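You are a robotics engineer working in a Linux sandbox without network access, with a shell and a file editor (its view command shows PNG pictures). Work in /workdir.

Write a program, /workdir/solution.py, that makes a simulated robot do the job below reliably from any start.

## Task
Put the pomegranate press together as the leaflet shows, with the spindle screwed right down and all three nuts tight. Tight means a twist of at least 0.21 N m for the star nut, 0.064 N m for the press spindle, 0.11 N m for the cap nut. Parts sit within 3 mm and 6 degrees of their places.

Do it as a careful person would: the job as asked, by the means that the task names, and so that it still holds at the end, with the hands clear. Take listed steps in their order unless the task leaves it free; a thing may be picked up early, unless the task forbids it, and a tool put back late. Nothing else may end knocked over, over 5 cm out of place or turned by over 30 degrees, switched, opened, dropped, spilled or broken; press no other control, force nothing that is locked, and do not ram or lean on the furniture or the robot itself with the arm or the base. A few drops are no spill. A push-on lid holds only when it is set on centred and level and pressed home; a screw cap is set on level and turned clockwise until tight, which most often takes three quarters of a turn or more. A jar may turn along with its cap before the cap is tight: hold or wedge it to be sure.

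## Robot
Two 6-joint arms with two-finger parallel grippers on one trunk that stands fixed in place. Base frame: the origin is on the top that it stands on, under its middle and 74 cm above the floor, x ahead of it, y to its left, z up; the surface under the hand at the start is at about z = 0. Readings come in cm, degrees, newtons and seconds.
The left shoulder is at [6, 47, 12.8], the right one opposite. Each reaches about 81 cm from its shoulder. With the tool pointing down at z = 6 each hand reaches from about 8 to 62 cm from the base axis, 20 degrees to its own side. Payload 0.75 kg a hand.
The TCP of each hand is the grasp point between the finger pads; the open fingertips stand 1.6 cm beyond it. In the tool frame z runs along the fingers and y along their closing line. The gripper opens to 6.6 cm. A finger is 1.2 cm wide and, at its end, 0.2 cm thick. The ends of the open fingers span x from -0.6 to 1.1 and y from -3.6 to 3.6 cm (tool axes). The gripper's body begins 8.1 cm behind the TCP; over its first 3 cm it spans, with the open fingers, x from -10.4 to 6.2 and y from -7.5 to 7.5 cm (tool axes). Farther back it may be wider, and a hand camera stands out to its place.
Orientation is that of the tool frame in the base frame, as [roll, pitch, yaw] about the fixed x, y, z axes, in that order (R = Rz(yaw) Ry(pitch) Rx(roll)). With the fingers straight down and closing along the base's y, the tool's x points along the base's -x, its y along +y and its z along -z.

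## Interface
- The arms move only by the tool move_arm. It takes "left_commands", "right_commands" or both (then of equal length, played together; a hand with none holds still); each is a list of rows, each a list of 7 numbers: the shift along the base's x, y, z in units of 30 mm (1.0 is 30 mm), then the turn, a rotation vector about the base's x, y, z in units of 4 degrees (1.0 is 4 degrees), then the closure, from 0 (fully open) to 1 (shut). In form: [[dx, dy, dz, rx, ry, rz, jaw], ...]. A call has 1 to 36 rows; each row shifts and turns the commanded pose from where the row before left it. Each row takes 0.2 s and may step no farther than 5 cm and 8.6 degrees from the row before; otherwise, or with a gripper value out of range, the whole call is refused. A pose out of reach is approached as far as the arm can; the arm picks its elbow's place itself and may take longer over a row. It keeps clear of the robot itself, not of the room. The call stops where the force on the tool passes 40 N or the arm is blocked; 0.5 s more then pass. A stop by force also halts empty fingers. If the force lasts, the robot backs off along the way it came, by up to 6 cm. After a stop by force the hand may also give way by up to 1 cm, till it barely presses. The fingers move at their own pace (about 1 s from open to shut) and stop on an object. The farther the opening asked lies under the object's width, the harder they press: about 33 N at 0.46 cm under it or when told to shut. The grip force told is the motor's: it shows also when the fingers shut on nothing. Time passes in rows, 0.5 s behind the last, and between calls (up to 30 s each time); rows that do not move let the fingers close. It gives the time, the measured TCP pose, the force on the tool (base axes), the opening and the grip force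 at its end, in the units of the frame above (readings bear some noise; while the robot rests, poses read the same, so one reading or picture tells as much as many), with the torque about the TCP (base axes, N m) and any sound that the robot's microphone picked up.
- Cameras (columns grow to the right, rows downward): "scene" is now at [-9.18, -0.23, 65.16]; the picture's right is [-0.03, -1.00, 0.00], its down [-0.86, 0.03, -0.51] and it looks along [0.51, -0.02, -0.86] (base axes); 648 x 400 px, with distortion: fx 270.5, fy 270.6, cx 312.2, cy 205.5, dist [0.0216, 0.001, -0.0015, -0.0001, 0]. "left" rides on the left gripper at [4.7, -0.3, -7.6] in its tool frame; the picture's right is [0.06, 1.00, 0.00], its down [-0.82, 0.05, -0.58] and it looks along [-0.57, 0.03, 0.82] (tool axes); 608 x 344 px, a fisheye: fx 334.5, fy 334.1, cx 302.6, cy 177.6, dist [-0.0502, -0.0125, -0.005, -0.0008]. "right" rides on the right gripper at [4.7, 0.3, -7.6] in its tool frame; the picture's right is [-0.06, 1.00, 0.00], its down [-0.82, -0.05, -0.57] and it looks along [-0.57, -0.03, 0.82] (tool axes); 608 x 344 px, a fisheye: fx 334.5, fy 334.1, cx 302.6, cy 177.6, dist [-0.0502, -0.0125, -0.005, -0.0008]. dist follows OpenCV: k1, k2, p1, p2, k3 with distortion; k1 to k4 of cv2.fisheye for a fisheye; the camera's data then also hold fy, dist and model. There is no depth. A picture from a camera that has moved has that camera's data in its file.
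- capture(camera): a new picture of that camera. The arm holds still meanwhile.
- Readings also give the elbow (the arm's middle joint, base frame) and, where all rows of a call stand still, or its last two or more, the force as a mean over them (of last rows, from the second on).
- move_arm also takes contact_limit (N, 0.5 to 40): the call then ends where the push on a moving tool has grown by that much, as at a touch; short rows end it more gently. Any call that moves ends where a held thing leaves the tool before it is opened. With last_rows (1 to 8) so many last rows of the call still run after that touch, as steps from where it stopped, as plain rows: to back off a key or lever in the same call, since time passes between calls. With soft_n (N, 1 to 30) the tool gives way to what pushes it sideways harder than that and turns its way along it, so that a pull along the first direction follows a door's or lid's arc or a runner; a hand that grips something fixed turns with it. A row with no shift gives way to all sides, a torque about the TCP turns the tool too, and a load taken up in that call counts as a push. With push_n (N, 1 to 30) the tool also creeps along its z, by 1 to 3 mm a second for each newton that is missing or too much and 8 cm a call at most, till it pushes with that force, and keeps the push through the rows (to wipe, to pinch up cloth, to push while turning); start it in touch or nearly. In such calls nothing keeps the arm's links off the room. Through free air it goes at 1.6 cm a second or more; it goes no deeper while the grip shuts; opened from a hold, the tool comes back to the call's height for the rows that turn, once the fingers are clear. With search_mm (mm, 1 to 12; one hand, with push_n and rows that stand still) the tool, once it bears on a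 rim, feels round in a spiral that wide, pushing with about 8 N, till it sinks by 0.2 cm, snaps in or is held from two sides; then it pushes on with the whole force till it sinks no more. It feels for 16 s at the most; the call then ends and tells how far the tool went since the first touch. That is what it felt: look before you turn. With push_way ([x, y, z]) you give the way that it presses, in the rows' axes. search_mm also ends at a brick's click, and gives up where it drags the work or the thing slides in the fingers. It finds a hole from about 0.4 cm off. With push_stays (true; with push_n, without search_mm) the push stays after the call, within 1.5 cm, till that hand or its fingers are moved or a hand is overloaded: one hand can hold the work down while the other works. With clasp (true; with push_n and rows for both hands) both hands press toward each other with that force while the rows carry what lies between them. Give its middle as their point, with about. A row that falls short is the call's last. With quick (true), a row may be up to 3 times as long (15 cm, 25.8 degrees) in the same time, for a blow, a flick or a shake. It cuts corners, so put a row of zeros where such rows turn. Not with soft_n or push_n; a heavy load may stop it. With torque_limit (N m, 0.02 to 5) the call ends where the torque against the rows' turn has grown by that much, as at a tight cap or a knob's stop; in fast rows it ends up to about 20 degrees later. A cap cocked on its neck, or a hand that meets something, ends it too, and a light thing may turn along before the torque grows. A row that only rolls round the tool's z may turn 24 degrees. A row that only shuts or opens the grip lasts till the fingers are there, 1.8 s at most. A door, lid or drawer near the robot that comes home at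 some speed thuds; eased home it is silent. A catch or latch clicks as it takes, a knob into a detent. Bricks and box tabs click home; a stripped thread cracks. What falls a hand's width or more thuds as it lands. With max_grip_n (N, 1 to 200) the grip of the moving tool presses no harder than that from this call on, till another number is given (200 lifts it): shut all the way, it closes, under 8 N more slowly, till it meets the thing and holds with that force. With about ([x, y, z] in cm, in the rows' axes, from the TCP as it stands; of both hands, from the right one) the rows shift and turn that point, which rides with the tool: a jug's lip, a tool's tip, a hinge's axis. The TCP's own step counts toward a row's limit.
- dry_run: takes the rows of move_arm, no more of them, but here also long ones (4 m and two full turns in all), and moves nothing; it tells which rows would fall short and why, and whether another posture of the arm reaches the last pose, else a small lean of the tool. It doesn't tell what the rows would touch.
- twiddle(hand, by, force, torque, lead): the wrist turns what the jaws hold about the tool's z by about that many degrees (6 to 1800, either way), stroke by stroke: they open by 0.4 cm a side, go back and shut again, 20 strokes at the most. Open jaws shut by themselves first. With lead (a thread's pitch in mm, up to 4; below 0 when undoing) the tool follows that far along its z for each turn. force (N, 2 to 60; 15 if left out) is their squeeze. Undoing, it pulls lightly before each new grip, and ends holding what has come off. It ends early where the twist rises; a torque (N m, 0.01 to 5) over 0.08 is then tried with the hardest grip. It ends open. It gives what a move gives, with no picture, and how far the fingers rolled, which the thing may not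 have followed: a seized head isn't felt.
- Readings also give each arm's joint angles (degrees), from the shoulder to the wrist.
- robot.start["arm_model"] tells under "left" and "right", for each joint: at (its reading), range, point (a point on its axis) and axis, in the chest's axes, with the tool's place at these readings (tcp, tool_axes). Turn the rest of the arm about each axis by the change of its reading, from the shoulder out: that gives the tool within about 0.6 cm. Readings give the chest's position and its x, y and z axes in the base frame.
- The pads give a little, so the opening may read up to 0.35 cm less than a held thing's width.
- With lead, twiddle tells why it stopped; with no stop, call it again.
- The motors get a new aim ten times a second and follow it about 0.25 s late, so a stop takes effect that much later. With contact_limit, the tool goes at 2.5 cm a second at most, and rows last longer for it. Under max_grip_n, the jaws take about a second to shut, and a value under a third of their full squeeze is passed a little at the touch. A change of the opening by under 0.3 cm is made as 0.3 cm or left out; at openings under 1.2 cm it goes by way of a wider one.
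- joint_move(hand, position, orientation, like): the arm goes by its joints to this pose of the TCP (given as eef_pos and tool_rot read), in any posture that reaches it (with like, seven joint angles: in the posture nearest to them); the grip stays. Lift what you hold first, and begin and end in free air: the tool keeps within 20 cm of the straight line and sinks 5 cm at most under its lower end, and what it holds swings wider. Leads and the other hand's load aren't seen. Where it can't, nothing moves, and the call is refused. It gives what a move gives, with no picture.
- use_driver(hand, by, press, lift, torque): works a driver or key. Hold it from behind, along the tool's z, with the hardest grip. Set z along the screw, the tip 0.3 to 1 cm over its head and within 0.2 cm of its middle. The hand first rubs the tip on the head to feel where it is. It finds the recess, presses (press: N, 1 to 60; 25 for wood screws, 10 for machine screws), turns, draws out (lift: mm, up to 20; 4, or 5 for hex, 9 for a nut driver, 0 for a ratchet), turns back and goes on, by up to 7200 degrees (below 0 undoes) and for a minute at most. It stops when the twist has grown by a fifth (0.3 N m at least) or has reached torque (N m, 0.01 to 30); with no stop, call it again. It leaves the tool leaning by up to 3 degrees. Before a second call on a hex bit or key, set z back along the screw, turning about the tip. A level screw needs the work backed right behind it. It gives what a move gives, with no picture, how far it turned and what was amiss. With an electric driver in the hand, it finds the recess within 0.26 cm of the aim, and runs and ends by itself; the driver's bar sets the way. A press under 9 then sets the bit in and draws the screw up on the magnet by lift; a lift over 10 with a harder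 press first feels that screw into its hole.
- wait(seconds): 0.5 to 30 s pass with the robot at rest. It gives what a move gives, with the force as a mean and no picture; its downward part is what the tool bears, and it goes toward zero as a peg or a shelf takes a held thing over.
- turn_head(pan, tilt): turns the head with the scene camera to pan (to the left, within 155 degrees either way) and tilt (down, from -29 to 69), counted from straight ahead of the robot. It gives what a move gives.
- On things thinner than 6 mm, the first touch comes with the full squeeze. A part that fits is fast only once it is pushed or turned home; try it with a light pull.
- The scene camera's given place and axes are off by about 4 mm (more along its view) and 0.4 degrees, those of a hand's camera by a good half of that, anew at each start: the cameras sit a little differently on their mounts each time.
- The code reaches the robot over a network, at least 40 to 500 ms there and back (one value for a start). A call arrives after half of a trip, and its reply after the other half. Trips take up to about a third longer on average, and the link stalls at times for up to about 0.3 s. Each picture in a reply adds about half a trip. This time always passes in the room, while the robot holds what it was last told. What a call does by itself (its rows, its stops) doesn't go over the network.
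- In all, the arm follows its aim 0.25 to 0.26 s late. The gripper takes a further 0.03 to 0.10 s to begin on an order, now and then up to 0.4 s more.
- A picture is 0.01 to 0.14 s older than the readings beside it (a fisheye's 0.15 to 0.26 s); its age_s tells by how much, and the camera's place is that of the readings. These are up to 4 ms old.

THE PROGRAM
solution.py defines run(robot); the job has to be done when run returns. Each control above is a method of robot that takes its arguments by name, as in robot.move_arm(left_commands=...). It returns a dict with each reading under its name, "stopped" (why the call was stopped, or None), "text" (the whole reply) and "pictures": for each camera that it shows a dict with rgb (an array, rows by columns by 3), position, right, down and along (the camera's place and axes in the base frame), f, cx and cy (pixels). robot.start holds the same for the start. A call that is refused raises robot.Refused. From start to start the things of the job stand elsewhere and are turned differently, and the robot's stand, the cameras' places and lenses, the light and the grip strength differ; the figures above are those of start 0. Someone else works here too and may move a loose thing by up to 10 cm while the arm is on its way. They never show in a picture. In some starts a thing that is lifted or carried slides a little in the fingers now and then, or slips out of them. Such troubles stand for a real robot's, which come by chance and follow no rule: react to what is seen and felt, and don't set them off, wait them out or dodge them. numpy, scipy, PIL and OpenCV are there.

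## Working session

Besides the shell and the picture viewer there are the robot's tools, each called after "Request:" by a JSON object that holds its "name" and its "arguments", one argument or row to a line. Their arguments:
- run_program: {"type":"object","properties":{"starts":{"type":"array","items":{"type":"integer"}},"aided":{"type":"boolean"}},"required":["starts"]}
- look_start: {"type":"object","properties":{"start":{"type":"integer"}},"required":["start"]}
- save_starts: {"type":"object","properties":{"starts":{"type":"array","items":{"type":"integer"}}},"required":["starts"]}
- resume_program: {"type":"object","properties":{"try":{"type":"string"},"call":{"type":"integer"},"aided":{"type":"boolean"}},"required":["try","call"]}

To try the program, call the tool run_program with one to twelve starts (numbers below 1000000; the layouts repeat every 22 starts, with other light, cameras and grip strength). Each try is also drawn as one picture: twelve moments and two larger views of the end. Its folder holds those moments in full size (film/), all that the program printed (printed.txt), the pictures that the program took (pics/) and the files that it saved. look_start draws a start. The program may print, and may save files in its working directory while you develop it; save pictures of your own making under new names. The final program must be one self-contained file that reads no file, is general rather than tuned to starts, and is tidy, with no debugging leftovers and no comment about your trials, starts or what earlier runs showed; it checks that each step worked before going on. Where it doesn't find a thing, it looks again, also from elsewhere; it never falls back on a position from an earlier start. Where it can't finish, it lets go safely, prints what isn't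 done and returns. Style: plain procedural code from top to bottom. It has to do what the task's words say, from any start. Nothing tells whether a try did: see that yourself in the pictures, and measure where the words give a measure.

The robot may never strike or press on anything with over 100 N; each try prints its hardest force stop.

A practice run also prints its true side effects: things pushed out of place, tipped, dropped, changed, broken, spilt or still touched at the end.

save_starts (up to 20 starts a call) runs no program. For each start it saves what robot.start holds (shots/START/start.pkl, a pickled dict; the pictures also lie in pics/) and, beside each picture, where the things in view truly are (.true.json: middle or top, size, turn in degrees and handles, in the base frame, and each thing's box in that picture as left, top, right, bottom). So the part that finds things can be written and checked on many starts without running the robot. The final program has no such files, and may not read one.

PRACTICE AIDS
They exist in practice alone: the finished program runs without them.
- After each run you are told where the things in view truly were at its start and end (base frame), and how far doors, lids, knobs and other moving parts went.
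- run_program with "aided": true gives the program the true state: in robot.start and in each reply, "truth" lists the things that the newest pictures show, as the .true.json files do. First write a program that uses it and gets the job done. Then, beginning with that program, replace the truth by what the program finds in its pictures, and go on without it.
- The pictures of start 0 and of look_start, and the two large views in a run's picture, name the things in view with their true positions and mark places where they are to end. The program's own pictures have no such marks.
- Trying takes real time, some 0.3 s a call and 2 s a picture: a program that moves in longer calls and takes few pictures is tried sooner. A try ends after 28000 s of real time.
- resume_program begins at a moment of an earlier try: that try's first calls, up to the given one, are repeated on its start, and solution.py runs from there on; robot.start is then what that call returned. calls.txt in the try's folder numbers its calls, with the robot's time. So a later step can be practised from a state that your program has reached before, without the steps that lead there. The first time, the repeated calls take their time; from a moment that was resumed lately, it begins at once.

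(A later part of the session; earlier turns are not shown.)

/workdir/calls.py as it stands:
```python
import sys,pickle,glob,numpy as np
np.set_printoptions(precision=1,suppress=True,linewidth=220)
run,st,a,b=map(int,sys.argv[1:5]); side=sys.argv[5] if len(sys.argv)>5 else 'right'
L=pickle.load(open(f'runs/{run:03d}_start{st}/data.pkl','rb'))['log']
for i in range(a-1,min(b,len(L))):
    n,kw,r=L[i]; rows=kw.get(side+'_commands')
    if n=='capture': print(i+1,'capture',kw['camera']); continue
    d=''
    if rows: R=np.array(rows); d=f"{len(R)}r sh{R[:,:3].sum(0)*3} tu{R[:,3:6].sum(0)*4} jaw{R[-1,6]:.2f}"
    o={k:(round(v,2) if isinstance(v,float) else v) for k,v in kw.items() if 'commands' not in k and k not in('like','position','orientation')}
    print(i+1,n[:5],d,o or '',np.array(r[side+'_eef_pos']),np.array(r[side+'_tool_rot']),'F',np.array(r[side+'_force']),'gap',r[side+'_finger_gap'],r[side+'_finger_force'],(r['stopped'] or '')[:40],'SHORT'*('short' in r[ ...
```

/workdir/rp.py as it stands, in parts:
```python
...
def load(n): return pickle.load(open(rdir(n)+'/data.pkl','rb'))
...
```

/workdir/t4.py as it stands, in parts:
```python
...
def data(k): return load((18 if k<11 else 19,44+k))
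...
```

Request:
{"name": "resume_program", "arguments": {
  "try": "059_start1006",
  "call": 44,
  "aided": true
}}

```text
start 1006: the program ran to its end; ended at 116 s after 0 calls; force stops 0; side effects: press base is still touched; picture: runs/062_start1006/film.png
truly, at the start (base frame, cm): press base middle [32.0, -6.1, 9.5], turned -93.0 degrees; juice cup middle [17.9, -15.3, 2.0], turned 14.0 degrees; seed catcher middle [51.1, -45.8, 1.0], turned -8.0 degrees; juice pan middle [34.2, 13.1, 0.8], turned -179.0 degrees; drain disc middle [10.2, 25.2, 0.6], turned -34.0 degrees; press basket middle [17.4, 14.0, 2.8], turned 107.0 degrees; press plunger middle [34.5, 26.9, 2.9], turned 16.0 degrees; spacer tube middle [48.7, -17.5, 5.3], turned -89.0 degrees; spacer tube middle [48.8, -22.5, 5.3], turned -89.0 degrees; crossbar middle [22.7, -31.4, 0.9], turned 58.0 degrees; washer middle [49.0, -33.3, 1.7], turned -89.0 degrees; washer middle [49.0, -37.9, 1.7], turned -89.0 degrees; hand grip middle [23.5, -44.5, 0.6], turned 177.0 degrees; star nut middle [37.2, -33.6, 0.9], turned -5.0 degrees; star nut middle [36.6, -39.2, 0.9], turned -27.0 degrees; press spindle middle [53.0, -29.8, 1.3], turned -44.0 degrees
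truly, at the end (base frame, cm): press base middle [31.8, -6.6, 9.5], turned -92.0 degrees; juice cup middle [17.9, -15.3, 2.0], turned 14.0 degrees; seed catcher middle [51.1, -45.8, 1.0], turned -8.0 degrees; juice pan middle [34.2, 13.1, 0.8], turned -179.0 degrees; drain disc middle [10.2, 25.2, 0.6], turned -34.0 degrees; press basket middle [17.4, 14.0, 2.8], turned 107.0 degrees; press plunger middle [34.5, 26.9, 2.9], turned 16.0 degrees; spacer tube middle [48.7, -17.5, 5.3], turned -89.0 degrees; spacer tube middle [48.8, -22.5, 5.3], turned -89.0 degrees; crossbar middle [22.7, -31.4, 0.9], turned 58.0 degrees; washer middle [49.0, -33.3, 1.7], turned -89.0 degrees; hand grip middle [23.5, -44.5, 0.6], turned 177.0 degrees; star nut middle [37.2, -33.6, 0.9], turned -5.0 degrees; star nut middle [36.6, -39.2, 0.9], turned -27.0 degrees; press spindle middle [53.0, -29.8, 1.3], turned -44.0 degrees; cap nut middle [36.7, -46.5, 0.9], turned 102.0 degrees
time: 116.2
left_eef_pos: [26.84, 53.97, 27.19]
left_tool_rot: [179.8, 0.5, -161.9]
left_force: [0.7, 0.6, -0.8]
left_ft_torque: [-0.01, -0.01, 0.03]
left_finger_gap: 6.6
left_finger_force: 0.0
left_joint angles: [-18.3, -26.0, 0.0, 106.8, -0.2, 98.8, -0.3]
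left_elbow: [-1.4, 44.49, 42.39]
right_eef_pos: [34.89, -0.73, 14.15]
right_tool_rot: [-159.8, 29.6, 174.5]
right_force: [6.3, 16.9, 5.0]
right_ft_torque: [0.43, -0.1, 0.21]
right_finger_gap: 3.43
right_finger_force: 6.3
right_joint angles: [69.4, 66.6, 0.0, 1.5, -38.3, 120.1, 62.8]
right_elbow: [16.51, -19.01, 19.21]
right joints allow a turn about the tool's z of: [80.0, -260.0]
chest position: [-0.0, -0.02, 12.8]
chest axes: [[1.0, 0.0, 0.0], [0.0, 1.0, 0.0], [0.0, 0.0, 1.0]]
head pan, tilt: [0.0, 56.1]
{'stopped': None, 'right_eef_pos': [34.89, -0.73, 14.15], 'right_tool_rot': [-159.8, 29.6, 174.5], 'right_force': [6.3, 16.9, 5.0], 'right_ft_torque': [0.43, -0.1, 0.21], 'right_finger_gap': 3.43, 'right_finger_force': 6.3, 'right_joint angles': [69.4, 66.6, 0.0, 1.5, -38.3, 120.1, 62.8], 'right_elbow': [16.51, -19.01, 19.21], "right joints allow a turn about the tool's z of": [80.0, -260.0]}
```

Request:
{"name": "resume_program", "arguments": {
  "try": "059_start1006",
  "call": 47,
  "aided": true
}}

```text
start 1006: the program ran to its end; ended at 121 s after 0 calls; force stops 0; side effects: none; picture: runs/063_start1006/film.png
truly, at the start (base frame, cm): press base middle [32.0, -6.1, 9.5], turned -93.0 degrees; juice cup middle [17.9, -15.3, 2.0], turned 14.0 degrees; seed catcher middle [51.1, -45.8, 1.0], turned -8.0 degrees; juice pan middle [34.2, 13.1, 0.8], turned -179.0 degrees; drain disc middle [10.2, 25.2, 0.6], turned -34.0 degrees; press basket middle [17.4, 14.0, 2.8], turned 107.0 degrees; press plunger middle [34.5, 26.9, 2.9], turned 16.0 degrees; spacer tube middle [48.7, -17.5, 5.3], turned -89.0 degrees; spacer tube middle [48.8, -22.5, 5.3], turned -89.0 degrees; crossbar middle [22.7, -31.4, 0.9], turned 58.0 degrees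; washer middle [49.0, -33.3, 1.7], turned -89.0 degrees; washer middle [49.0, -37.9, 1.7], turned -89.0 degrees; hand grip middle [23.5, -44.5, 0.6], turned 177.0 degrees; star nut middle [37.2, -33.6, 0.9], turned -5.0 degrees; star nut middle [36.6, -39.2, 0.9], turned -27.0 degrees; press spindle middle [53.0, -29.8, 1.3], turned -44.0 degrees
truly, at the end (base frame, cm): press base middle [32.0, -8.2, 9.5], turned -97.0 degrees; juice cup middle [17.9, -15.3, 2.0], turned 14.0 degrees; seed catcher middle [51.1, -45.8, 1.0], turned -8.0 degrees; juice pan middle [34.2, 13.1, 0.8], turned -179.0 degrees; drain disc middle [10.2, 25.2, 0.6], turned -34.0 degrees; press basket middle [17.4, 14.0, 2.8], turned 107.0 degrees; press plunger middle [34.5, 26.9, 2.9], turned 16.0 degrees; spacer tube middle [48.7, -17.5, 5.3], turned -89.0 degrees; spacer tube middle [48.8, -22.5, 5.3], turned -89.0 degrees; crossbar middle [22.7, -31.4, 0.9], turned 58.0 degrees; washer middle [49.0, -33.3, 1.7], turned -89.0 degrees; hand grip middle [23.5, -44.5, 0.6], turned 177.0 degrees; star nut middle [37.2, -33.6, 0.9], turned -5.0 degrees; star nut middle [36.6, -39.2, 0.9], turned -27.0 degrees; press spindle middle [53.0, -29.8, 1.3], turned -44.0 degrees; cap nut middle [36.7, -46.5, 0.9], turned 102.0 degrees
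time: 121.2
left_eef_pos: [26.84, 53.97, 27.19]
left_tool_rot: [179.8, 0.5, -161.9]
left_force: [0.7, 0.6, -0.8]
left_ft_torque: [-0.02, -0.01, 0.03]
left_finger_gap: 6.6
left_finger_force: 0.0
left_joint angles: [-18.3, -26.0, 0.0, 106.8, -0.2, 98.8, -0.3]
left_elbow: [-1.4, 44.49, 42.39]
right_eef_pos: [34.72, -3.43, 10.79]
right_tool_rot: [-146.0, 21.7, -177.7]
right_force: [-1.8, -3.8, -1.3]
right_ft_torque: [-0.09, 0.11, -0.01]
right_finger_gap: 0.0
right_finger_force: 22.6
right_joint angles: [67.9, 71.0, 0.0, 1.1, -39.6, 127.0, 53.1]
right_elbow: [17.41, -18.91, 16.91]
right hand out of reach, approached as far as the arm can: row 1 (row 1: joint 2, 3, 5 at its end (1 is at the shoulder); short by 3.9 cm and 8.0 degrees)
right joints allow a turn about the tool's z of: [0.0, 0.0]
chest position: [-0.0, -0.02, 12.8]
chest axes: [[1.0, 0.0, 0.0], [0.0, 1.0, 0.0], [0.0, 0.0, 1.0]]
head pan, tilt: [0.0, 56.1]
stops so far: 1
{'stopped': None, 'right_eef_pos': [34.72, -3.43, 10.79], 'right_tool_rot': [-146.0, 21.7, -177.7], 'right_force': [-1.8, -3.8, -1.3], 'right_ft_torque': [-0.09, 0.11, -0.01], 'right_finger_gap': 0.0, 'right_finger_force': 22.6, 'right_joint angles': [67.9, 71.0, 0.0, 1.1, -39.6, 127.0, 53.1], 'right_elbow': [17.41, -18.91, 16.91], 'right hand out of reach, approached as far as the arm can': 'row 1 (row 1: joint 2, 3, 5 at its end (1 is at the shoulder); short by 3.9 cm and 8.0 degrees)', "right joints allow a turn about the tool's z of": [0.0, 0.0]}
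```

```bash
cd /workdir; cat > q68.py <<'EOF'
import glob,pickle,sys
import numpy as np
for d in sorted(sum([glob.glob(f'runs/{r}_start*') for r in sys.argv[1:]],[])):
    try: log=pickle.load(open(d+'/data.pkl','rb'))['log']
    except Exception: continue
    out=[]; prev={'left':99,'right':99}; shorts=[]
    for i,(name,kw,r) in enumerate(log,1):
        for s in('left','right'):
            if s+'_joint angles' in r:
                e=r[s+'_joint angles'][3]
                if (e<13)!=(prev[s]<13): out.append(f'{i}{s[0]}:{e}'+('J' if name=='joint_move' else ''))
                prev[s]=e
        if 'short' in r.get('text','') and name!='capture': shorts.append(i)
    if out or shorts: print(d[5:],out[:12],'short',shorts[:12])
EOF
python q68.py 047 055 057 058; grep -l "no free way" runs/0{37,38,41,43,47,55,57,58}_start*/log.txt
```

```text
047_start416 ['19r:11.5', '21r:24.2J'] short []
055_start413 [] short [832]
055_start502 [] short [792, 793]
058_start436 [] short [836, 837]
runs/038_start234/log.txt
runs/041_start269/log.txt
runs/041_start284/log.txt
runs/043_start269/log.txt
```

```bash
cd /workdir && ls && cat solution.py | head && cat src/g_move.py
```

```text
both.sh
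build.py
calls.py
dv.py
e1.py
e10.py
e11.py
e12.py
e13.py
e14.py
e15.py
e16.py
e17.py
e18.py
e2.py
e3.py
e4.py
e5.py
e6.py
e7.py
e8.py
e9.py
ed.py
ed1.py
fits
fm.py
ghost.py
hm.py
hm2.py
lg.py
lint.py
lu.sh
lu0.py
lu1.py
lu2.py
m1.py
m2.py
m3.py
m4.py
mont.py
mt.py
mv.py
old
p1.py
p2.py
p3.py
p4.py
p44.py
p45.py
p46.py
p47.py
p5.py
p6.py
pics
plot.py
q1.py
q10.py
q11.py
q12.py
q13.py
q14.py
q15.py
q16.py
q17.py
q18.py
q19.py
q2.py
q20.py
q21.py
q22.py
q23.py
q24.py
q25.py
q26.py
q27.py
q28.py
q3.py
q30.py
q31.py
q32.py
q33.py
q34.py
q35.py
q36.py
q37.py
q38.py
q39.py
q4.py
q40.py
q41.py
q42.py
q43.py
q44.py
q45.py
q46.py
q47.py
q48.py
q49.py
q5.py
q50.py
q51.py
q52.py
q53.py
q54.py
q55.py
q56.py
q57.py
q58.py
q59.py
q6.py
q60.py
q61.py
q62.py
q63.py
q64.py
q65.py
q66.py
q67.py
q68.py
q7.py
q8.py
q9.py
rp.py
runs
shots
solution.py
sp0.py
sp1.py
sp2.py
sp3.py
sp4.py
sp5.py
sp6.py
sp7.py
src
st.py
stack.py
start0
t1.py
t2.py
t3.py
t4.py
t5.py
t6.py
t7.py
t_base.py
t_err.py
t_err2.py
t_fing.py
t_lag.py
t_p1.py
t_p2.py
t_parts.py
t_plan.py
tip.pkl
tk.py
top.py
tr.py
v
z1.py
z10.py
z11.py
z12.py
z13.py
z14.py
z2.py
z3.py
z4.py
z5.py
z6.py
z7.py
z8.py
z9.py
def run(robot):
    print(robot.start["text"][:1500])
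    print({k: v for k, v in robot.start.items() if k.startswith("right") or k == "stopped"})
from f_room import *
# ---------------------------------------------------------------- moving the arms

FULL_GAP = 6.6
JOINT_PLAY = np.array([0.1, 1.0, 0.4, 0.13, 0.18, 0.16])
BEARS_WEIGHT = np.array([0, 1, 1, 0, 0, 0])
MISS_WEIGHTS = np.array([1, 1, 0.3, 0.02, 0.02, 0.1])


class Trouble(Exception):
    """A step did not work; the job goes on by trying it afresh."""


def new_arm(start, side):
    T = read_pose(start, side)
    return Record(side=side, q=inverse(side, T, np.inf), hand=frame(T), aim=T, aim_known=False,
                  jaw=0.0, gap=start[side + "_finger_gap"], load=None, load_gap=0.0,
                  errors=np.zeros(12), mount=inv(T) @ camera_pose(start["pictures"][side]), calibrated=False,
                  sag=np.array([0, 0.8, 0.3, 0, 0, 0]), play=JOINT_PLAY.copy())


def is_keyed(thing):
    return thing.kind in ("pan", "bar")


def may_lie_askew(thing):
    return thing.kind not in ("spindle", "washer")


def turn_on_seat(thing):
    turn = yaw_of(inv(thing.holder.T) @ world(thing))
    return round(turn / thing.spec.turn) * thing.spec.turn if is_keyed(thing) else turn


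def is_over_seat(thing):
    return norm((inv(thing.holder.T) @ world(thing))[:2, 3] - thing.seat[:2]) < 0.8


def put_on_seat(thing):
    thing.T, thing.parent = raised(flat(*thing.seat, turn_on_seat(thing)), thing.spec.slack), thing.holder


def command(job, name, **arguments):
    """Calls the robot and takes over its readings."""
    try:
        job.reply = getattr(job.robot, name)(**arguments)
    except job.robot.Refused as refusal:
        raise Trouble(f"{name} was refused: {refusal}")
    for side, arm in job.arms.items():
        arm.q = inverse(side, read_pose(job.reply, side), np.inf)
        arm.gap = job.reply[side + "_finger_gap"]
        arm.hand.T = hand_pose(arm)
    for arm in job.arms.values():
        if arm.load is not None and (arm.gap < 0.4 * arm.load_gap or "left the tool" in (job.reply["stopped"] or "")):
            raise lose_load(arm)
    return job.reply


def lose_load(arm):
    """A part that slips out over its seat is looked for there first."""
    thing, arm.load = arm.load, None
    if is_over_seat(thing):
        put_on_seat(thing)
    else:
        thing.T, thing.parent, thing.seen = flat(*world(thing)[:2, 3]), None, False
        thing.fallen = may_lie_askew(thing)
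    lose_aim(arm)
    return Trouble(f"the {thing.name} slipped out of the fingers")


def lose_aim(arm):
    """The robot has chosen its commanded pose itself; it lies near the pose that was reached."""
    arm.aim, arm.aim_known = forward(arm.side, arm.q - np.maximum(arm.sag - arm.play, 0) * BEARS_WEIGHT), False


def regain_aim(job, arm):
    """Gives the arm a known commanded pose again, with its elbow clearly bent upward. Only in free air."""
    bend = max(20 - arm.q[2], 0) * np.array([0, -0.5, 1, 0, -0.5, 0])
    q = np.clip(arm.q + bend - arm.sag * BEARS_WEIGHT, JOINT_LOW, JOINT_HIGH)
    aim, like = forward(arm.side, q), np.array(job.reply[arm.side + "_joint angles"], float)
    angles, like[[1, 3, 5]] = Rotation.from_matrix(aim[:3, :3]).as_euler("xyz", degrees=True), q[[1, 2, 4]]
    try:
        command(job, "joint_move", hand=arm.side, position=aim[:3, 3].tolist(), orientation=angles.tolist(),
                like=like.tolist())
    except Trouble:
        return
    arm.aim, arm.aim_known, arm.sag = aim, True, arm.sag * BEARS_WEIGHT


def play(job, arm, rows, **options):
    """False if the robot stopped or fell short."""
    for k in range(0, len(rows), 36):
        reply = command(job, "move_arm", **{arm.side + "_commands": rows[k:k + 36]}, **options)
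        if reply["stopped"] or "short" in reply["text"]:
            lose_aim(arm)
            return False
    return True


def send(job, arm, poses, **options):
    """Plays these commanded poses."""
    rows = []
    for T in poses:
        shift, turn = (T - arm.aim)[:3, 3], rotvec(T @ inv(arm.aim))
        parts = int(max(norm(shift) / 4.8, norm(turn) / 8.3)) + 1
        rows += [[*map(float, np.r_[shift / 3, turn / 4] / parts), float(arm.jaw)]] * parts
        arm.aim = T
    return play(job, arm, rows, **options)


def roll(job, arm, degrees, **options):
    """Turns the tool about its own axis. Above zero screws in."""
    count = int(abs(degrees) / (23 if arm.aim_known else 8.3)) + 1
    row = [0.0, 0.0, 0.0, *map(float, arm.aim[:3, 2] * degrees / count / 4), float(arm.jaw)]
    arm.aim = arm.aim @ spin(degrees)
    return play(job, arm, [row] * count, **options)


def follow(job, arm, path, free=True, **options):
    """Drives through the motor angles, aiming beyond them by what each joint's friction holds back."""
    ways = [np.zeros(6)]
    for step in np.diff([arm.q] + path, axis=0):
        ways.append(np.clip(ways[-1] + step / 0.04, -1, 1))
    aims = [q - arm.sag + way * arm.play for q, way in zip([arm.q] + path, [ways[1], *ways[1:]])]
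    aims += [aims[-1]] * 2 + [path[-1] - arm.sag] * free
    done = send(job, arm, [forward(arm.side, q) for q in aims], **options)
    if done and free:
        surprise = (arm.q - path[-1]) * (np.abs(ways[-1]) == 1)
        arm.sag += surprise * np.maximum(0.6 * BEARS_WEIGHT, 0.1 if arm.aim_known else 0.5)
        arm.play -= surprise * ways[-1] * (0.05 + 0.15 * BEARS_WEIGHT)
        arm.play = np.clip(arm.play, 0.4 * JOINT_PLAY, 2.5 * JOINT_PLAY)
    return done


def relax(job, arm):
    """Aims at the middle of the joints' play, so that the arm neither presses nor creeps."""
    send(job, arm, [forward(arm.side, arm.q - arm.sag)])


def miss(arm, goal, point=(0, 0, 0), q=None):
    now = true_pose(arm, arm.q if q is None else q)
    return np.r_[apply(goal, point) - apply(now, point), rotvec(goal @ inv(now))]


def fine_step(arm, goal, point):
    """The turns of the shoulder and the wrist that bring a point of the tool to its place nearby.

    The friction of the waist and the elbow would throw the point sideways, so they rest."""
    fine, step = [1, 3, 4, 5], np.zeros(6)
    for _ in range(2):
        error = miss(arm, goal, point, arm.q + step)
        J = np.array([error - miss(arm, goal, point, arm.q + step + np.eye(6)[j] * 0.1) for j in fine]) / 0.1
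        step[fine] += np.linalg.lstsq(J.T * MISS_WEIGHTS[:, None], error * MISS_WEIGHTS, rcond=0.02)[0]
    return step


def settle(job, arm, goal, point=(0, 0, 0), tolerance=0.05):
    """Brings a point of the tool to its place."""
    for attempt in range(7):
        error = miss(arm, goal, point)
        if norm(error * MISS_WEIGHTS) < tolerance * max(1, 0.35 * attempt):
            return True
        if norm(error[:2]) > 0.3 or abs(error[2]) > 0.6 or norm(error[3:5]) > 0.8:
            q = motor_angles(arm, goal)
        else:
            step = fine_step(arm, goal, point)
            q = arm.q + np.clip(step, -1, 1) * (np.abs(step) > (0, 0.1, 0, 0.05, 0.05, 0.15))
        if q is None or not follow(job, arm, [q]):
            break
    return False


def slide(job, arm, goal, step=1.0, **options):
    """A straight move of the tool."""
    path = line_path(arm, hand_pose(arm), goal, step)
    if path is None:
        raise Trouble("a straight move is out of reach")
    return follow(job, arm, path, **options)


def travel(job, arm, goal):
    """A move through free air, round whatever is in the way."""
    for _ in range(3):
        room = surroundings(job, arm)
        drifted = not arm.aim_known or norm(arm.sag * (1 - BEARS_WEIGHT)) > 0.3
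        if drifted and clearance(room, hand_pose(arm)) > 2.0:
            regain_aim(job, arm)
        margins = (1.8, 0.9) if arm.calibrated else (3.5, 2.5)
        path = plan(arm, room, goal, margins[0]) or plan(arm, room, goal, margins[1])
        if path is None:
            break
        if follow(job, arm, path):
            return
    raise Trouble("no free way to a pose")


def approach(job, arm, goal):
    """A straight move where that is free, else one round what is in the way."""
    room, path = surroundings(job, arm), line_path(arm, hand_pose(arm), goal)
    if path is not None and all(clearance(room, true_pose(arm, q)) > 0.4 for q in path):
        follow(job, arm, path)
    else:
        travel(job, arm, goal)


def rise(job, arm, height):
    """Lifts the tool straight up, as far as it reaches."""
    goal = raised(hand_pose(arm), height)
    while line_path(arm, hand_pose(arm), goal) is None and miss(arm, goal)[2] > 0.5:
        goal = raised(goal, -0.3)
    for _ in range(3):
        slide(job, arm, goal, 0.6)
        if miss(arm, goal)[2] < 0.4:
            break


def park(job, arm):
    sign = np.sign(SHOULDER[arm.side][1])
    goal = tool_pose((27, 54 * sign, 27), 18 * sign)
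    if norm(miss(arm, goal)[:3]) > 3:
        travel(job, arm, goal)


def set_gap(job, arm, gap, force=200):
    if gap == FULL_GAP and arm.jaw == 0:
        return
    arm.jaw = float(np.clip(1 - gap / FULL_GAP, 0, 1))
    for _ in range(4):
        before = arm.gap
        send(job, arm, [arm.aim] * 2, max_grip_n=force)
        if abs(arm.gap - gap) < 0.12 or abs(arm.gap - before) < 0.03:
            break
```

```bash
cd /workdir && cat src/c_arm.py && cat both.sh && cat build.py
```

```text
from a_geo import *
# ---------------------------------------------------------------- arm geometry

UPPER_ARM, FOREARM, WRIST_TO_TCP, CRANK = 30.594, 30.0, 19.97, 11.25
SHOULDER = {"left": np.array([6.0, 47.0, 12.8]), "right": np.array([6.0, -47.0, 12.8])}
JOINT_LOW = np.array([-165.0, -98, 5, -120, 6, -170])
JOINT_HIGH = np.array([165.0, 66, 172, 120, 123.5, 170])
JOINT_MIDDLE = np.array([0.0, 0, 90, 0, 85, 0])


def nod(degrees):
    c, s = np.cos(np.radians(degrees)), np.sin(np.radians(degrees))
    return np.array([[c, 0, s, 0], [0, 1, 0, 0], [-s, 0, c, 0], [0, 0, 0, 1.0]])


def arm_links(side, q):
    """Frames of the upper arm, the forearm and the tool."""
    upper = pose(SHOULDER[side]) @ spin(q[0]) @ nod(q[1] + CRANK)
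    fore = upper @ pose(UP * UPPER_ARM) @ nod(q[2] - CRANK)
    return upper, fore, fore @ pose(UP * FOREARM) @ spin(q[3]) @ nod(q[4]) @ spin(q[5]) @ pose(UP * WRIST_TO_TCP)


def forward(side, q):
    return arm_links(side, q)[2]


def inverse(side, T, stretch=1.0):
    """Joint angles with the elbow up, or None where the wrist does not reach."""
    wrist = T[:3, 3] - T[:3, 2] * WRIST_TO_TCP - SHOULDER[side]
    cosine = (wrist @ wrist - UPPER_ARM ** 2 - FOREARM ** 2) / (2 * UPPER_ARM * FOREARM)
    if abs(cosine) > stretch:
        return None
    bend = np.arccos(np.clip(cosine, -1, 1))
    rise = np.arctan2(norm(wrist[:2]), wrist[2]) - np.arctan2(FOREARM * np.sin(bend), UPPER_ARM + FOREARM * cosine)
    waist, rise, bend = bearing(wrist), np.degrees(rise), np.degrees(bend)
    M = (spin(waist) @ nod(rise + bend)).T @ T
    return np.array([waist, rise - CRANK, bend + CRANK, bearing(M[:2, 2]), tilt_of(M), bearing((-M[2, 0], M[2, 1]))])


def within_limits(q, margin=0.0):
    return q is not None and bool(np.all(q > JOINT_LOW + margin) and np.all(q < JOINT_HIGH - margin))


def true_pose(arm, q):
    """Where the tool really is at these motor angles."""
    return forward(arm.side, q + arm.errors[:6] + arm.errors[6:] * (q - JOINT_MIDDLE) / 100)


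def hand_pose(arm):
    return true_pose(arm, arm.q)


def motor_angles(arm, T):
    q = inverse(arm.side, T)
    if q is None:
        return None
    return JOINT_MIDDLE + (q - arm.errors[:6] - JOINT_MIDDLE) / (1 + arm.errors[6:] / 100)


def tool_pose(point, azimuth, lean=0.0):
    """Fingers down, camera facing the azimuth; a lean swings the fingertips that way."""
    return flat(*point, azimuth) @ nod(180 - lean)


def read_pose(reply, side):
    turn = Rotation.from_euler("xyz", reply[side + "_tool_rot"], degrees=True)
    return pose(reply[side + "_eef_pos"], turn.as_matrix())
(OMP_NUM_THREADS=1 python $1 'range(0,11)' $2 > v/a.txt 2>&1 & OMP_NUM_THREADS=1 python $1 'range(11,22)' $2 > v/b.txt 2>&1; wait); cat v/a.txt v/b.txt
import sys,re,glob
def body(final):
    out=[]
    for f in sorted(glob.glob('/workdir/src/[a-w]_*.py')):
        s=open(f).read()
        s=re.sub(r'^from [a-z]_\w+ import \*\n','',s,flags=re.M)
        if 'a_geo' not in f: s=re.sub(r'^from scipy.*\n','',s,flags=re.M)
        if final: s=re.sub(r'^.*#DBG\n','',s,flags=re.M)
        out.append(s.strip('\n'))
    return '\n\n\n'.join(out)+'\n'
if __name__=='__main__':
    if sys.argv[1]=='final': s=body(True)
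    else: s=body(False)+'\n'+open('/workdir/src/x_tail.py').read()+'\n'+(open(sys.argv[1]).read() if sys.argv[1]!='dev' else '')
    open('/workdir/solution.py','w').write(s); compile(s,'solution.py','exec')
```

```bash
cd /workdir && python build.py final && diff solution.py old/final_058.py && echo same; cat src/f_room.py; cat q68.py; grep -n "JOINT_LOW\|within_limits" src/*.py
```

```text
same
from c_arm import *
from d_fit import *
from e_parts import *
# ---------------------------------------------------------------- keeping clear of things

ROBOT_POSTS = [(0, 0, 6.5, 4), (-2, 0, 5, 70), (6, 47, 11.3, 15), (6, -47, 11.3, 15), (6, 47, 8, 18), (6, -47, 8, 18),
               (-8, 47, 10, 8), (-8, -47, 10, 8)]
CRUISE = 8.0


def lattice(x, y, z, step):
    axes = [np.linspace(a, b, int(np.ceil(abs(b - a) / step)) + 1) for a, b in (x, y, z)]
    return np.stack(np.meshgrid(*axes), -1).reshape(-1, 3)


def balls(points, radius):
    """Rows of x, y, z, the reach sideways and the reach downward."""
    return np.c_[points, np.full((len(points), 2), radius)]


HAND_BODY = np.vstack([balls(lattice((-2, 2), (-6.5, 6.5), (-10.5, -9.1), 1.7), 1.1),
                       balls(lattice((-9, -3), (-1, 1), (-14, -10.9), 2.0), 1.5),
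                       balls(lattice((3.6, 5.4), (-0.5, 0.5), (-9, -7.4), 1.0), 1.1),
                       balls(lattice((0, 0), (0, 0), (-21, -13), 2.7), 4.0)])
FINGER = balls(np.vstack([lattice((0.02 - 0.36 * back, 0.95 + 0.2 * back), (0.12, 0.12 + 0.43 * min(back, 7)),
                                  (1.55 - back, 1.55 - back), 0.5 + 0.15 * back)
                          for back in (0, 0.6, 1.3, 2.1, 3, 4, 5.2, 6.5, 8)]), 0.15)


def hand_balls(gap):
    finger = FINGER + (0, gap / 2, 0, 0, 0)
    return np.vstack([HAND_BODY, finger, finger * (1, -1, 1, 1, 1)])


def balls_along(T, distances, radius):
    return balls(apply(T, np.outer(distances, UP)), radius)


def link_balls(side, q):
    upper, fore, _ = arm_links(side, q)
    return np.r_[balls_along(upper, (12, 18, 24, 30.6), 3.6), balls_along(fore, (6, 12, 18, 24, 30), 3.6)]


def posts_of(thing):
    """Upright cylinders (x, y, radius, top) that enclose the thing."""
    T = world(thing)
    if tilt_of(T) < 20:
        return [(*apply(T, (x, y, top))[:2], radius, T[2, 3] + top) for x, y, radius, top in thing.shape.posts]
    return [(x, y, max(r0, r1), z + max(r0, r1)) for _, _, r0, z0, r1, z1 in thing.shape.skins if z1 > z0
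            for x, y, z in apply(T, np.outer(np.linspace(z0 + 0.3, z1 - 0.3, int(z1 - z0) + 2), UP))]


def with_parts(job, holder):
    return [holder] + [thing for thing in job.things.values() if thing.parent is holder]


def in_hand(arm):
    return inv(arm.hand.T) @ world(arm.load)


def load_balls(thing, held):
    if tilt_of(world(thing)) > 20:
        return balls(apply(held, thing.shape.corners), 0.3)
    return np.array([(*apply(held, (x, y, 0)), radius, 0.1) for x, y, radius, _ in thing.shape.posts])


def surroundings(job, arm, ignore=(), gap=None, load=True):
    """What the arm has to keep clear of, and the hand with whatever it carries."""
    carried = [other.load for other in job.arms.values()]
    posts = ROBOT_POSTS + [post for thing in job.things.values() if thing.seen
                           and not any(thing is other for other in [*ignore, *carried]) for post in posts_of(thing)]
    other = job.arms["left" if arm.side == "right" else "right"]
    hand = hand_balls(arm.gap if gap is None else gap)
    if load and arm.load is not None:
        hand = np.r_[hand, load_balls(arm.load, in_hand(arm))]
    other_arm = np.r_[link_balls(other.side, other.q), balls_along(hand_pose(other), (-2, -9, -16), 8)]
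    return Record(posts=np.array(posts + job.clutter), leaflet=job.things["leaflet"], wall=job.wall, hand=hand,
                  side=arm.side, other=other_arm)


def clearance(room, T, floor=-9.0):
    """The least distance between the arm, with its tool at T, and its surroundings or a floor at this height."""
    q = inverse(room.side, T)
    if q is None:
        return -9.0
    moving = np.r_[np.c_[apply(T, room.hand[:, :3]), room.hand[:, 3:]], link_balls(room.side, q)[4:]]
    x, y, z, radius, drop = moving.T
    low = z - drop
    posts = room.posts[room.posts[:, 3] > low.min() - 6]
    posts = posts[norm(posts[:, :2] - T[:2, 3]) - posts[:, 2] < norm(moving[:, :2] - T[:2, 3]).max() + 8]
    gaps = np.maximum(np.hypot(x[:, None] - posts[:, 0], y[:, None] - posts[:, 1]) - posts[:, 2] - radius[:, None],
                      low[:, None] - posts[:, 3])
    deep, aside, _ = apply(inv(room.leaflet.T), moving[:, :3]).T
    leaflet = np.max([0.5 * z - 0.866 * deep, np.abs(aside) - LEAFLET[1], z - LEAFLET[2]], axis=0) - radius
    coarse = moving[radius > 1]
    arms = norm(coarse[:, None, :3] - room.other[:, :3]) - coarse[:, 3:4] - room.other[:, 3] - 2
    return float(min(gaps.min(initial=10.0), leaflet.min(), (room.wall - x - radius).min(), low.min() - floor,
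                     low[drop > 1].min() - 0.5, arms.min()))


def joint_path(a, b):
    steps = max(np.abs(b - a) / (3, 3, 3, 6, 5, 6.5))
    return list(np.linspace(a, b, int(np.ceil(steps)) + 1)[1:])


def line_path(arm, start, goal, step=1.0):
    """Motor angles along a straight line of the tool, or None where the arm can't follow it."""
    turn = rotvec(goal @ inv(start))
    count = max(1, int(np.ceil(max(norm(goal[:3, 3] - start[:3, 3]) / step, norm(turn) / 4))))
    path = [motor_angles(arm, pose(start[:3, 3] + (goal - start)[:3, 3] * t, rot(turn * t) @ start[:3, :3]))
            for t in np.arange(1, count + 1) / count]
    if any(q is None for q in path) or not within_limits(path[-1]) or np.abs(np.diff(path, axis=0)).max(initial=0) > 40:
        return None
    return path


def is_free(arm, room, path, margin):
    order = sorted(range(len(path)), key=lambda k: k % 4)
    return all(clearance(room, true_pose(arm, path[k]), CRUISE - margin) > margin for k in order)


def ways_out(arm, room, T, margin):
    """Short paths from T up into free air, each a list of motor angles that begins at T."""
    first = motor_angles(arm, T)
    inward = unit((SHOULDER[arm.side] - T[:3, 3]) * (1, 1, 0))
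    ways = [[first]] if is_free(arm, room, [first], margin) else []
    usual = [(0, direction) for direction in (UP, -T[:3, 2], unit(UP + 0.5 * inward), unit(UP + 1.5 * inward))]
    for lift, direction in usual + [(lift, unit((*xy, 1.2))) for lift in (3, 9) for xy in circle(1, 6)]:
        if lift and len(ways) > 2:
            break
        way, least, kept = [first], clearance(room, T), -6
        for distance in np.arange(1.5, 27, 1.5):
            step = shifted(T, UP * min(distance, lift) + direction * max(distance - lift, 0))
            q = motor_angles(arm, step)
            room_left = clearance(room, step) if within_limits(q, -1.5) else -9
            if room_left < min(margin, least - 0.15):
                break
            way, least = way + [q], max(least, room_left)
            if distance >= kept + 6 and is_free(arm, room, [q], margin):
                ways.append(way)
                kept = distance
    return sorted(ways, key=len)


def detours(a, b):
    """Pairs of postures by way of which an arm can get from a to b: over things, or round in front of the trunk."""
    high = [[np.array([q[0], shoulder, elbow, 0, pitch, q[5]]) for q in (a, b)]
            for shoulder, elbow, pitch in ((-15, 85, 105), (-30, 90, 100), (0, 70, 90))]
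    return high + [[q * (share, 1, 1, 1, 1, 1) for q in (a, b)] for share in (0.88, 0.75)]


def plan(arm, room, goal, margin=1.8):
    """Motor angles that take the tool to the goal without touching anything, or None."""
    if not within_limits(motor_angles(arm, goal)):
        return None
    outs, ins = ways_out(arm, room, hand_pose(arm), margin), ways_out(arm, room, goal, margin)
    pairs = sorted(((a, b) for a in outs for b in ins), key=lambda pair: len(pair[0]) + len(pair[1]))
    for out, back in pairs[:30] + pairs[30::3]:
        middle = joint_path(out[-1], back[-1])
        if is_free(arm, room, middle, margin):
            return out[1:] + middle + back[-2::-1]
    for out, back in pairs[::-7][:8]:
        for first, second in detours(out[-1], back[-1]):
            middle = joint_path(out[-1], first) + joint_path(first, second) + joint_path(second, back[-1])
            if is_free(arm, room, middle, margin):
                return out[1:] + middle + back[-2::-1]
    return None
import glob,pickle,sys
import numpy as np
for d in sorted(sum([glob.glob(f'runs/{r}_start*') for r in sys.argv[1:]],[])):
    try: log=pickle.load(open(d+'/data.pkl','rb'))['log']
    except Exception: continue
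    out=[]; prev={'left':99,'right':99}; shorts=[]
    for i,(name,kw,r) in enumerate(log,1):
        for s in('left','right'):
            if s+'_joint angles' in r:
                e=r[s+'_joint angles'][3]
                if (e<13)!=(prev[s]<13): out.append(f'{i}{s[0]}:{e}'+('J' if name=='joint_move' else ''))
                prev[s]=e
        if 'short' in r.get('text','') and name!='capture': shorts.append(i)
    if out or shorts: print(d[5:],out[:12],'short',shorts[:12])
src/c_arm.py:6:JOINT_LOW = np.array([-165.0, -98, 5, -120, 6, -170])
src/c_arm.py:40:def within_limits(q, margin=0.0):
src/c_arm.py:41:    return q is not None and bool(np.all(q > JOINT_LOW + margin) and np.all(q < JOINT_HIGH - margin))
src/f_room.py:112:    if any(q is None for q in path) or not within_limits(path[-1]) or np.abs(np.diff(path, axis=0)).max(initial=0) > 40:
src/f_room.py:135:            room_left = clearance(room, step) if within_limits(q, -1.5) else -9
src/f_room.py:154:    if not within_limits(motor_angles(arm, goal)):
src/g_move.py:79:    q = np.clip(arm.q + bend - arm.sag * BEARS_WEIGHT, JOINT_LOW, JOINT_HIGH)
src/h_look.py:48:        if looks_down and within_limits(motor_angles(arm, T), 2) and clearance(room, T, 2) > 2 and plan(arm, room, T):
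src/h_look.py:140:    poses = [(q, T) for q, T in poses if within_limits(q, 4) and abs(q[3]) < 50 and clearance(room, T, 3) > 4]
src/j_take.py:76:    if not all(within_limits(q, 1.5) for q in angles):
src/j_take.py:78:    slack = min(np.minimum(q - JOINT_LOW, JOINT_HIGH - q).min() for q in angles)
src/k_put.py:374:    poses = [(-abs(q[5]), T) for T in poses for q in [motor_angles(arm, T)] if within_limits(q)]
```

```bash
cd /workdir && python calls.py 059 1006 34 50 right; cat runs/059_start1006/printed.txt | head -40; cat src/l_move.py
```

```text
Trouble: no free way to a pose.
Trouble: no free way to a pose.
Trouble: no free way to a pose.
Trouble: no free way to a pose.
Trouble: no free way to a pose.
Trouble: no free way to a pose.
Trouble: no free way to a pose.
Trouble: no free way to a pose.
Trouble: no free way to a pose.
Trouble: no free way to a pose.
Trouble: no free way to a pose.
Trouble: no free way to a pose.
Trouble: no free way to a pose.
Trouble: no free way to a pose.
Trouble: no free way to a pose.
Trouble: no free way to a pose.
Trouble: no free way to a pose.
Trouble: no free way to a pose.
Trouble: no free way to a pose.
Trouble: no free way to a pose.
Not fitted: cup, catcher, pan, disc, basket, plunger, tube 1, tube 2, bar, washer 1, washer 2, star 1, star 2, spindle, grip, cap.
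from k_put import *
# ---------------------------------------------------------------- moving things on the table


def free_places(job, things, places, margin):
    """Those of the places (moves of the things) that keep this far from all else, with the room that is left."""
    others = [other for other in job.things.values() if other.seen and not any(other is thing for thing in things)
              and not any(other is arm.load for arm in job.arms.values())]
    posts = np.array(ROBOT_POSTS + job.clutter + [post for other in others for post in posts_of(other)])
    own = np.array([post for thing in things for post in posts_of(thing)])
    found = []
    for move in places:
        xy = apply(move, own[:, :3] * (1, 1, 0))[:, :2]
        gap = (norm(xy[:, None] - posts[:, :2]) - posts[:, 2] - own[:, 2:3]).min()
        gap = min(gap, (xy[:, 1] - own[:, 2]).min() - job.edge)
        if gap > margin:
            found.append((gap, move))
    return found


def strain(T, arms):
    """How far a place is from the distance at which each of these arms works best."""
    return max(abs(norm((T[:3, 3] - SHOULDER[arm.side])[:2]) - 36) - 3 * (arm.side == "left") for arm in arms)


def table_places(job, thing, arms):
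    """Free places on the table for the part, those that suit these arms best first."""
    rest = LOOKS[thing.kind].rest if thing.lying else np.eye(4)
    model = frame(rest, shape=thing.shape)
    turns = range(0, 360, 30) if tilt_of(rest) > 45 or is_keyed(thing) else (0,)
    moves = [flat(x, y, 0, turn) for x in np.arange(10, 46, 1.5) for y in np.arange(-48, 19, 1.5) for turn in turns]
    thing.seen = False
    places = free_places(job, [model], [move for move in moves if strain(move, arms) < 30], 1.0)
    thing.seen = True
    places.sort(key=lambda place: strain(place[1], arms) - 2.5 * min(place[0], 4))
    places = [move @ rest for _, move in places]
    return places[:12] + places[12:300:7]


def put_grasp(thing, grasp):
    """A washer is let go with the fingertips on the table, however it sits between them."""
    spec = PARTS["loose washer"]
    return grasp_pose(spec, spec.grips[0], 0) if thing.kind == "washer" else grasp


def put_choice(job, arm, thing, grasp, place):
    """The best way to stand the part at a place with this grasp: (ease, the part's pose)."""
    room, grasp = surroundings(job, arm, [thing], thing.spec.opening, load=False), put_grasp(thing, grasp)
    poses = [place @ spin(turn) for turn in range(0, 360, 360 if is_keyed(thing) else 15 if thing.lying else 30)]
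    floor = -0.5 if arm.load is thing else 0.0
    return best_of([(ease(arm, room, [raised(T @ grasp, h) for h in (0, 3, 7)], floor), T) for T in poses])


def can_carry(job, arm, thing, grasp, place):
    """Whether the arm, with the part in this grasp, has a free way to just over the place."""
    room = surroundings(job, arm, [thing], thing.spec.width, load=False)
    room.hand = np.r_[room.hand, load_balls(thing, inv(grasp))]
    return plan(arm, room, raised(place @ put_grasp(thing, grasp), 4), 1.2) is not None


def leans_to_move(thing):
    """Leans of the tool against the part's axis. One that has tipped over is taken so that it can be stood up."""
    if thing.lying and tilt_of(LOOKS[thing.kind].rest) > 45:
        return 90, -90, 70, -70, 110, -110, 130, -130, 50, -50
    if tilt_of(thing.T) > 25:
        return [sign * (tilt_of(thing.T) / 2 + more) for more in (0, 6, -6, 14, -14) for sign in (1, -1)]
    return 0, 10, 20, -10, 30, -20, 40, -30


def choose_handover(job, giver, thing, spec):
    """A pose for the giver to take the part, and a place on the table from which the right arm can put it on."""
    taker, leans = job.arms["right"], leans_to_move(thing)
    picks = [(*best_of(pick_choices(job, giver, thing, spec, grasp_pose(spec, grip, lean), thing.T)), rank)
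             for rank, lean in enumerate(leans) for grip in spec.grips]
    picks = sorted([(score * 0.9 ** rank, T) for score, T, rank in picks if score > 0], key=lambda pick: -pick[0])[:12]
    choices = []
    for place in table_places(job, thing, [giver, taker]) if picks else []:
        ways = [(min(score, put), T, there) for score, T in picks
                for put, there in [put_choice(job, giver, thing, inv(thing.T) @ T, place)]]
        score, T, there = best_of(ways)
        if score > 0:
            score = min(score, choose_grasp(job, taker, thing, there)[0])
            better = score > max(best_of(choices)[0], 0) and can_carry(job, giver, thing, inv(thing.T) @ T, there)
            choices.append((score if better else -9, (spec, T, there)))
            if best_of(choices)[0] > 2.2 - 0.05 * len(choices):
                break
    return best_of(choices)


def put_pose(arm, place):
    return place @ put_grasp(arm.load, inv(in_hand(arm)))


def set_down(job, arm, place):
    """Stands the held part on the table at this pose and lets go of it."""
    thing = arm.load
    travel(job, arm, raised(put_pose(arm, place), 4))
    measure_held(arm, hand_view(job, arm), True)
    goal = put_pose(arm, place)
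    settle(job, arm, raised(goal, 1.2), tolerance=0.3)
    slide(job, arm, raised(goal, -0.35), 0.3, free=False)
    relax(job, arm)
    thing.T, thing.parent, arm.load = shifted(place, (world(thing) - place)[:3, 3] * (1, 1, 0)), None, None
    thing.measured = True
    set_gap(job, arm, min(thing.spec.opening, arm.gap + 2))
    rise(job, arm, 3)


def put_aside(job, arm):
    """Puts the held part down on some free place: as it should stand if that can be done, else as it is held."""
    rise(job, arm, 3)
    thing, grasp = arm.load, inv(in_hand(arm))
    places = table_places(job, thing, [arm])
    for place in places + [resting(thing.shape, world(thing), place[:2, 3]) for place in places]:
        score, place = put_choice(job, arm, thing, grasp, place)
        if score > 1 and can_carry(job, arm, thing, grasp, place):
            return set_down(job, arm, place)
    raise Trouble(f"there is no place to put the {thing.name} down")


def base_strain(T):
    """By how much a base at T is too far off for the right arm to screw its parts on."""
    away = norm(apply(T, [(RODS[0], 0, 0), (RODS[1], 0, 0), (0, 0, 0)])[:, :2] - SHOULDER["right"][:2])
    return (away - (51.5, 51.5, 48.5)).max()


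def towed(T, rod, pull):
    """The pose of a base at T once it is drawn by a rod. It swings round behind that rod like a trailer."""
    for step in [pull / 6] * 6:
        hitch = apply(T, (rod, 0, 0))
        lever = hitch - apply(T, (0, -2.5, 0))
        turn = np.degrees(np.cross(lever, step)[2] / (lever @ lever + 56)) if rod else 0
        T = pose(hitch + step) @ spin(turn) @ pose(-hitch) @ T
    return T


def drag_grasps(job):
    """The opening and, for each rod, the holds that slide the base. The bar, once it is on, counts as rod 0."""
    if is_loose(job.things["bar"]):
        ways = list(itertools.product(((9.5, 35), (9.5, -35), (11, 20), (13, 0)), range(0, 360, 15)))
        return 3.2, {rod: [grasp_pose(PARTS["tube"], (rod, 0, z, azimuth), lean) for (z, lean), azimuth in ways]
                     for rod in RODS}
    ways = itertools.product((0, -3.9, 3.9), (0, 180), (0, 15, -15, 30, -30))
    return 5.2, {0: [grasp_pose(PARTS["bar"], (x, 0, 17.0, azimuth), lean) for x, azimuth, lean in ways]}


def clear_above(T):
    return raised(T, max(22 - T[2, 3], 6))


def choose_drag(job, arm):
    """An opening, a rod, a pose for the tool on it, and a pull that brings the base within easy reach; or None."""
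    base, drags = job.things["base"], []
    opening, grasps = drag_grasps(job)
    for rod, pull in itertools.product(grasps, lattice((-14, 6), (-14, 6), (0, 0), 1)):
        goal = towed(base.T, rod, pull)
        if base_strain(goal) < 0:
            for gap, move in free_places(job, with_parts(job, base), [goal @ inv(base.T)], 0.3):
                cost = norm((goal - base.T)[:3, 3]) + abs(yaw_of(move)) / 6 + 4 * max(base_strain(goal), -1)
                drags.append((cost - min(gap, 2.5), rod, pull, move))
    room = surroundings(job, arm, [job.things["bar"]] * (0 in grasps), opening)
    far = surroundings(job, arm, with_parts(job, base), opening)
    for _, rod, pull, move in sorted(drags, key=lambda drag: drag[0])[:25]:
        choices = []
        for T in base.T @ grasps[rod]:
            score, end = ease(arm, room, [T, raised(T, 4), clear_above(T)]), shifted(T, pull)
            if score > 0 and ease(arm, far, [end]) > 0 and clearance(room, inv(move) @ end) > 0.3:
                choices.append((score + abs(T[:3, 1] @ unit(pull)) - 0.2 * T[2, 3], T))
        if choices:
            return opening, rod, best_of(choices)[1], pull
    return None


def draw_base_near(job, arm):
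    """Slides the base nearer if it stands too far off and there is room for that."""
    base = job.things["base"]
    for _ in range(3):
        drag = base_strain(base.T) > 0 and choose_drag(job, arm)
        if not drag:
            return
        opening, rod, T, pull = drag
        grasp = inv(base.T) @ T
        set_gap(job, arm, opening)
        travel(job, arm, clear_above(T))
        if measure_base(job, arm, hand_view(job, arm), 0.7) < POOR_MATCH:
            raise Trouble("the base is not where it was seen")
        T = base.T @ grasp
        slide(job, arm, T, 0.6)
        settle(job, arm, T, tolerance=0.15)
        set_gap(job, arm, 0)
        slide(job, arm, shifted(T, pull + 0.5 * unit(pull)), 0.2)
        relax(job, arm)
        print('  dragged', rod, pull, as_six(base.T)[[0, 1, 5]], end=' ')  #DBG
        base.T = towed(base.T, rod, (hand_pose(arm) - T)[:3, 3] * (1, 1, 0))
        set_gap(job, arm, opening)
        rise(job, arm, (clear_above(T) - T)[2, 3])
        print(as_six(base.T)[[0, 1, 5]], end=' ')  #DBG
        match = follow_base(job, hand_view(job, arm), 2.5, range(-20, 21, 4))
        print(round(match, 2), as_six(base.T)[[0, 1, 5]], base_strain(base.T))  #DBG
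        if match < 0.25:
            raise Trouble("the base is not where it was drawn")Traceback (most recent call last):
  File "/workdir/calls.py", line 4, in <module>
    L=pickle.load(open(f'runs/{run:03d}_start{st}/data.pkl','rb'))['log']
                  ~~~~^^^^^^^^^^^^^^^^^^^^^^^^^^^^^^^^^^^^^^^^^^^
FileNotFoundError: [Errno 2] No such file or directory: 'runs/059_start1006/data.pkl'
```

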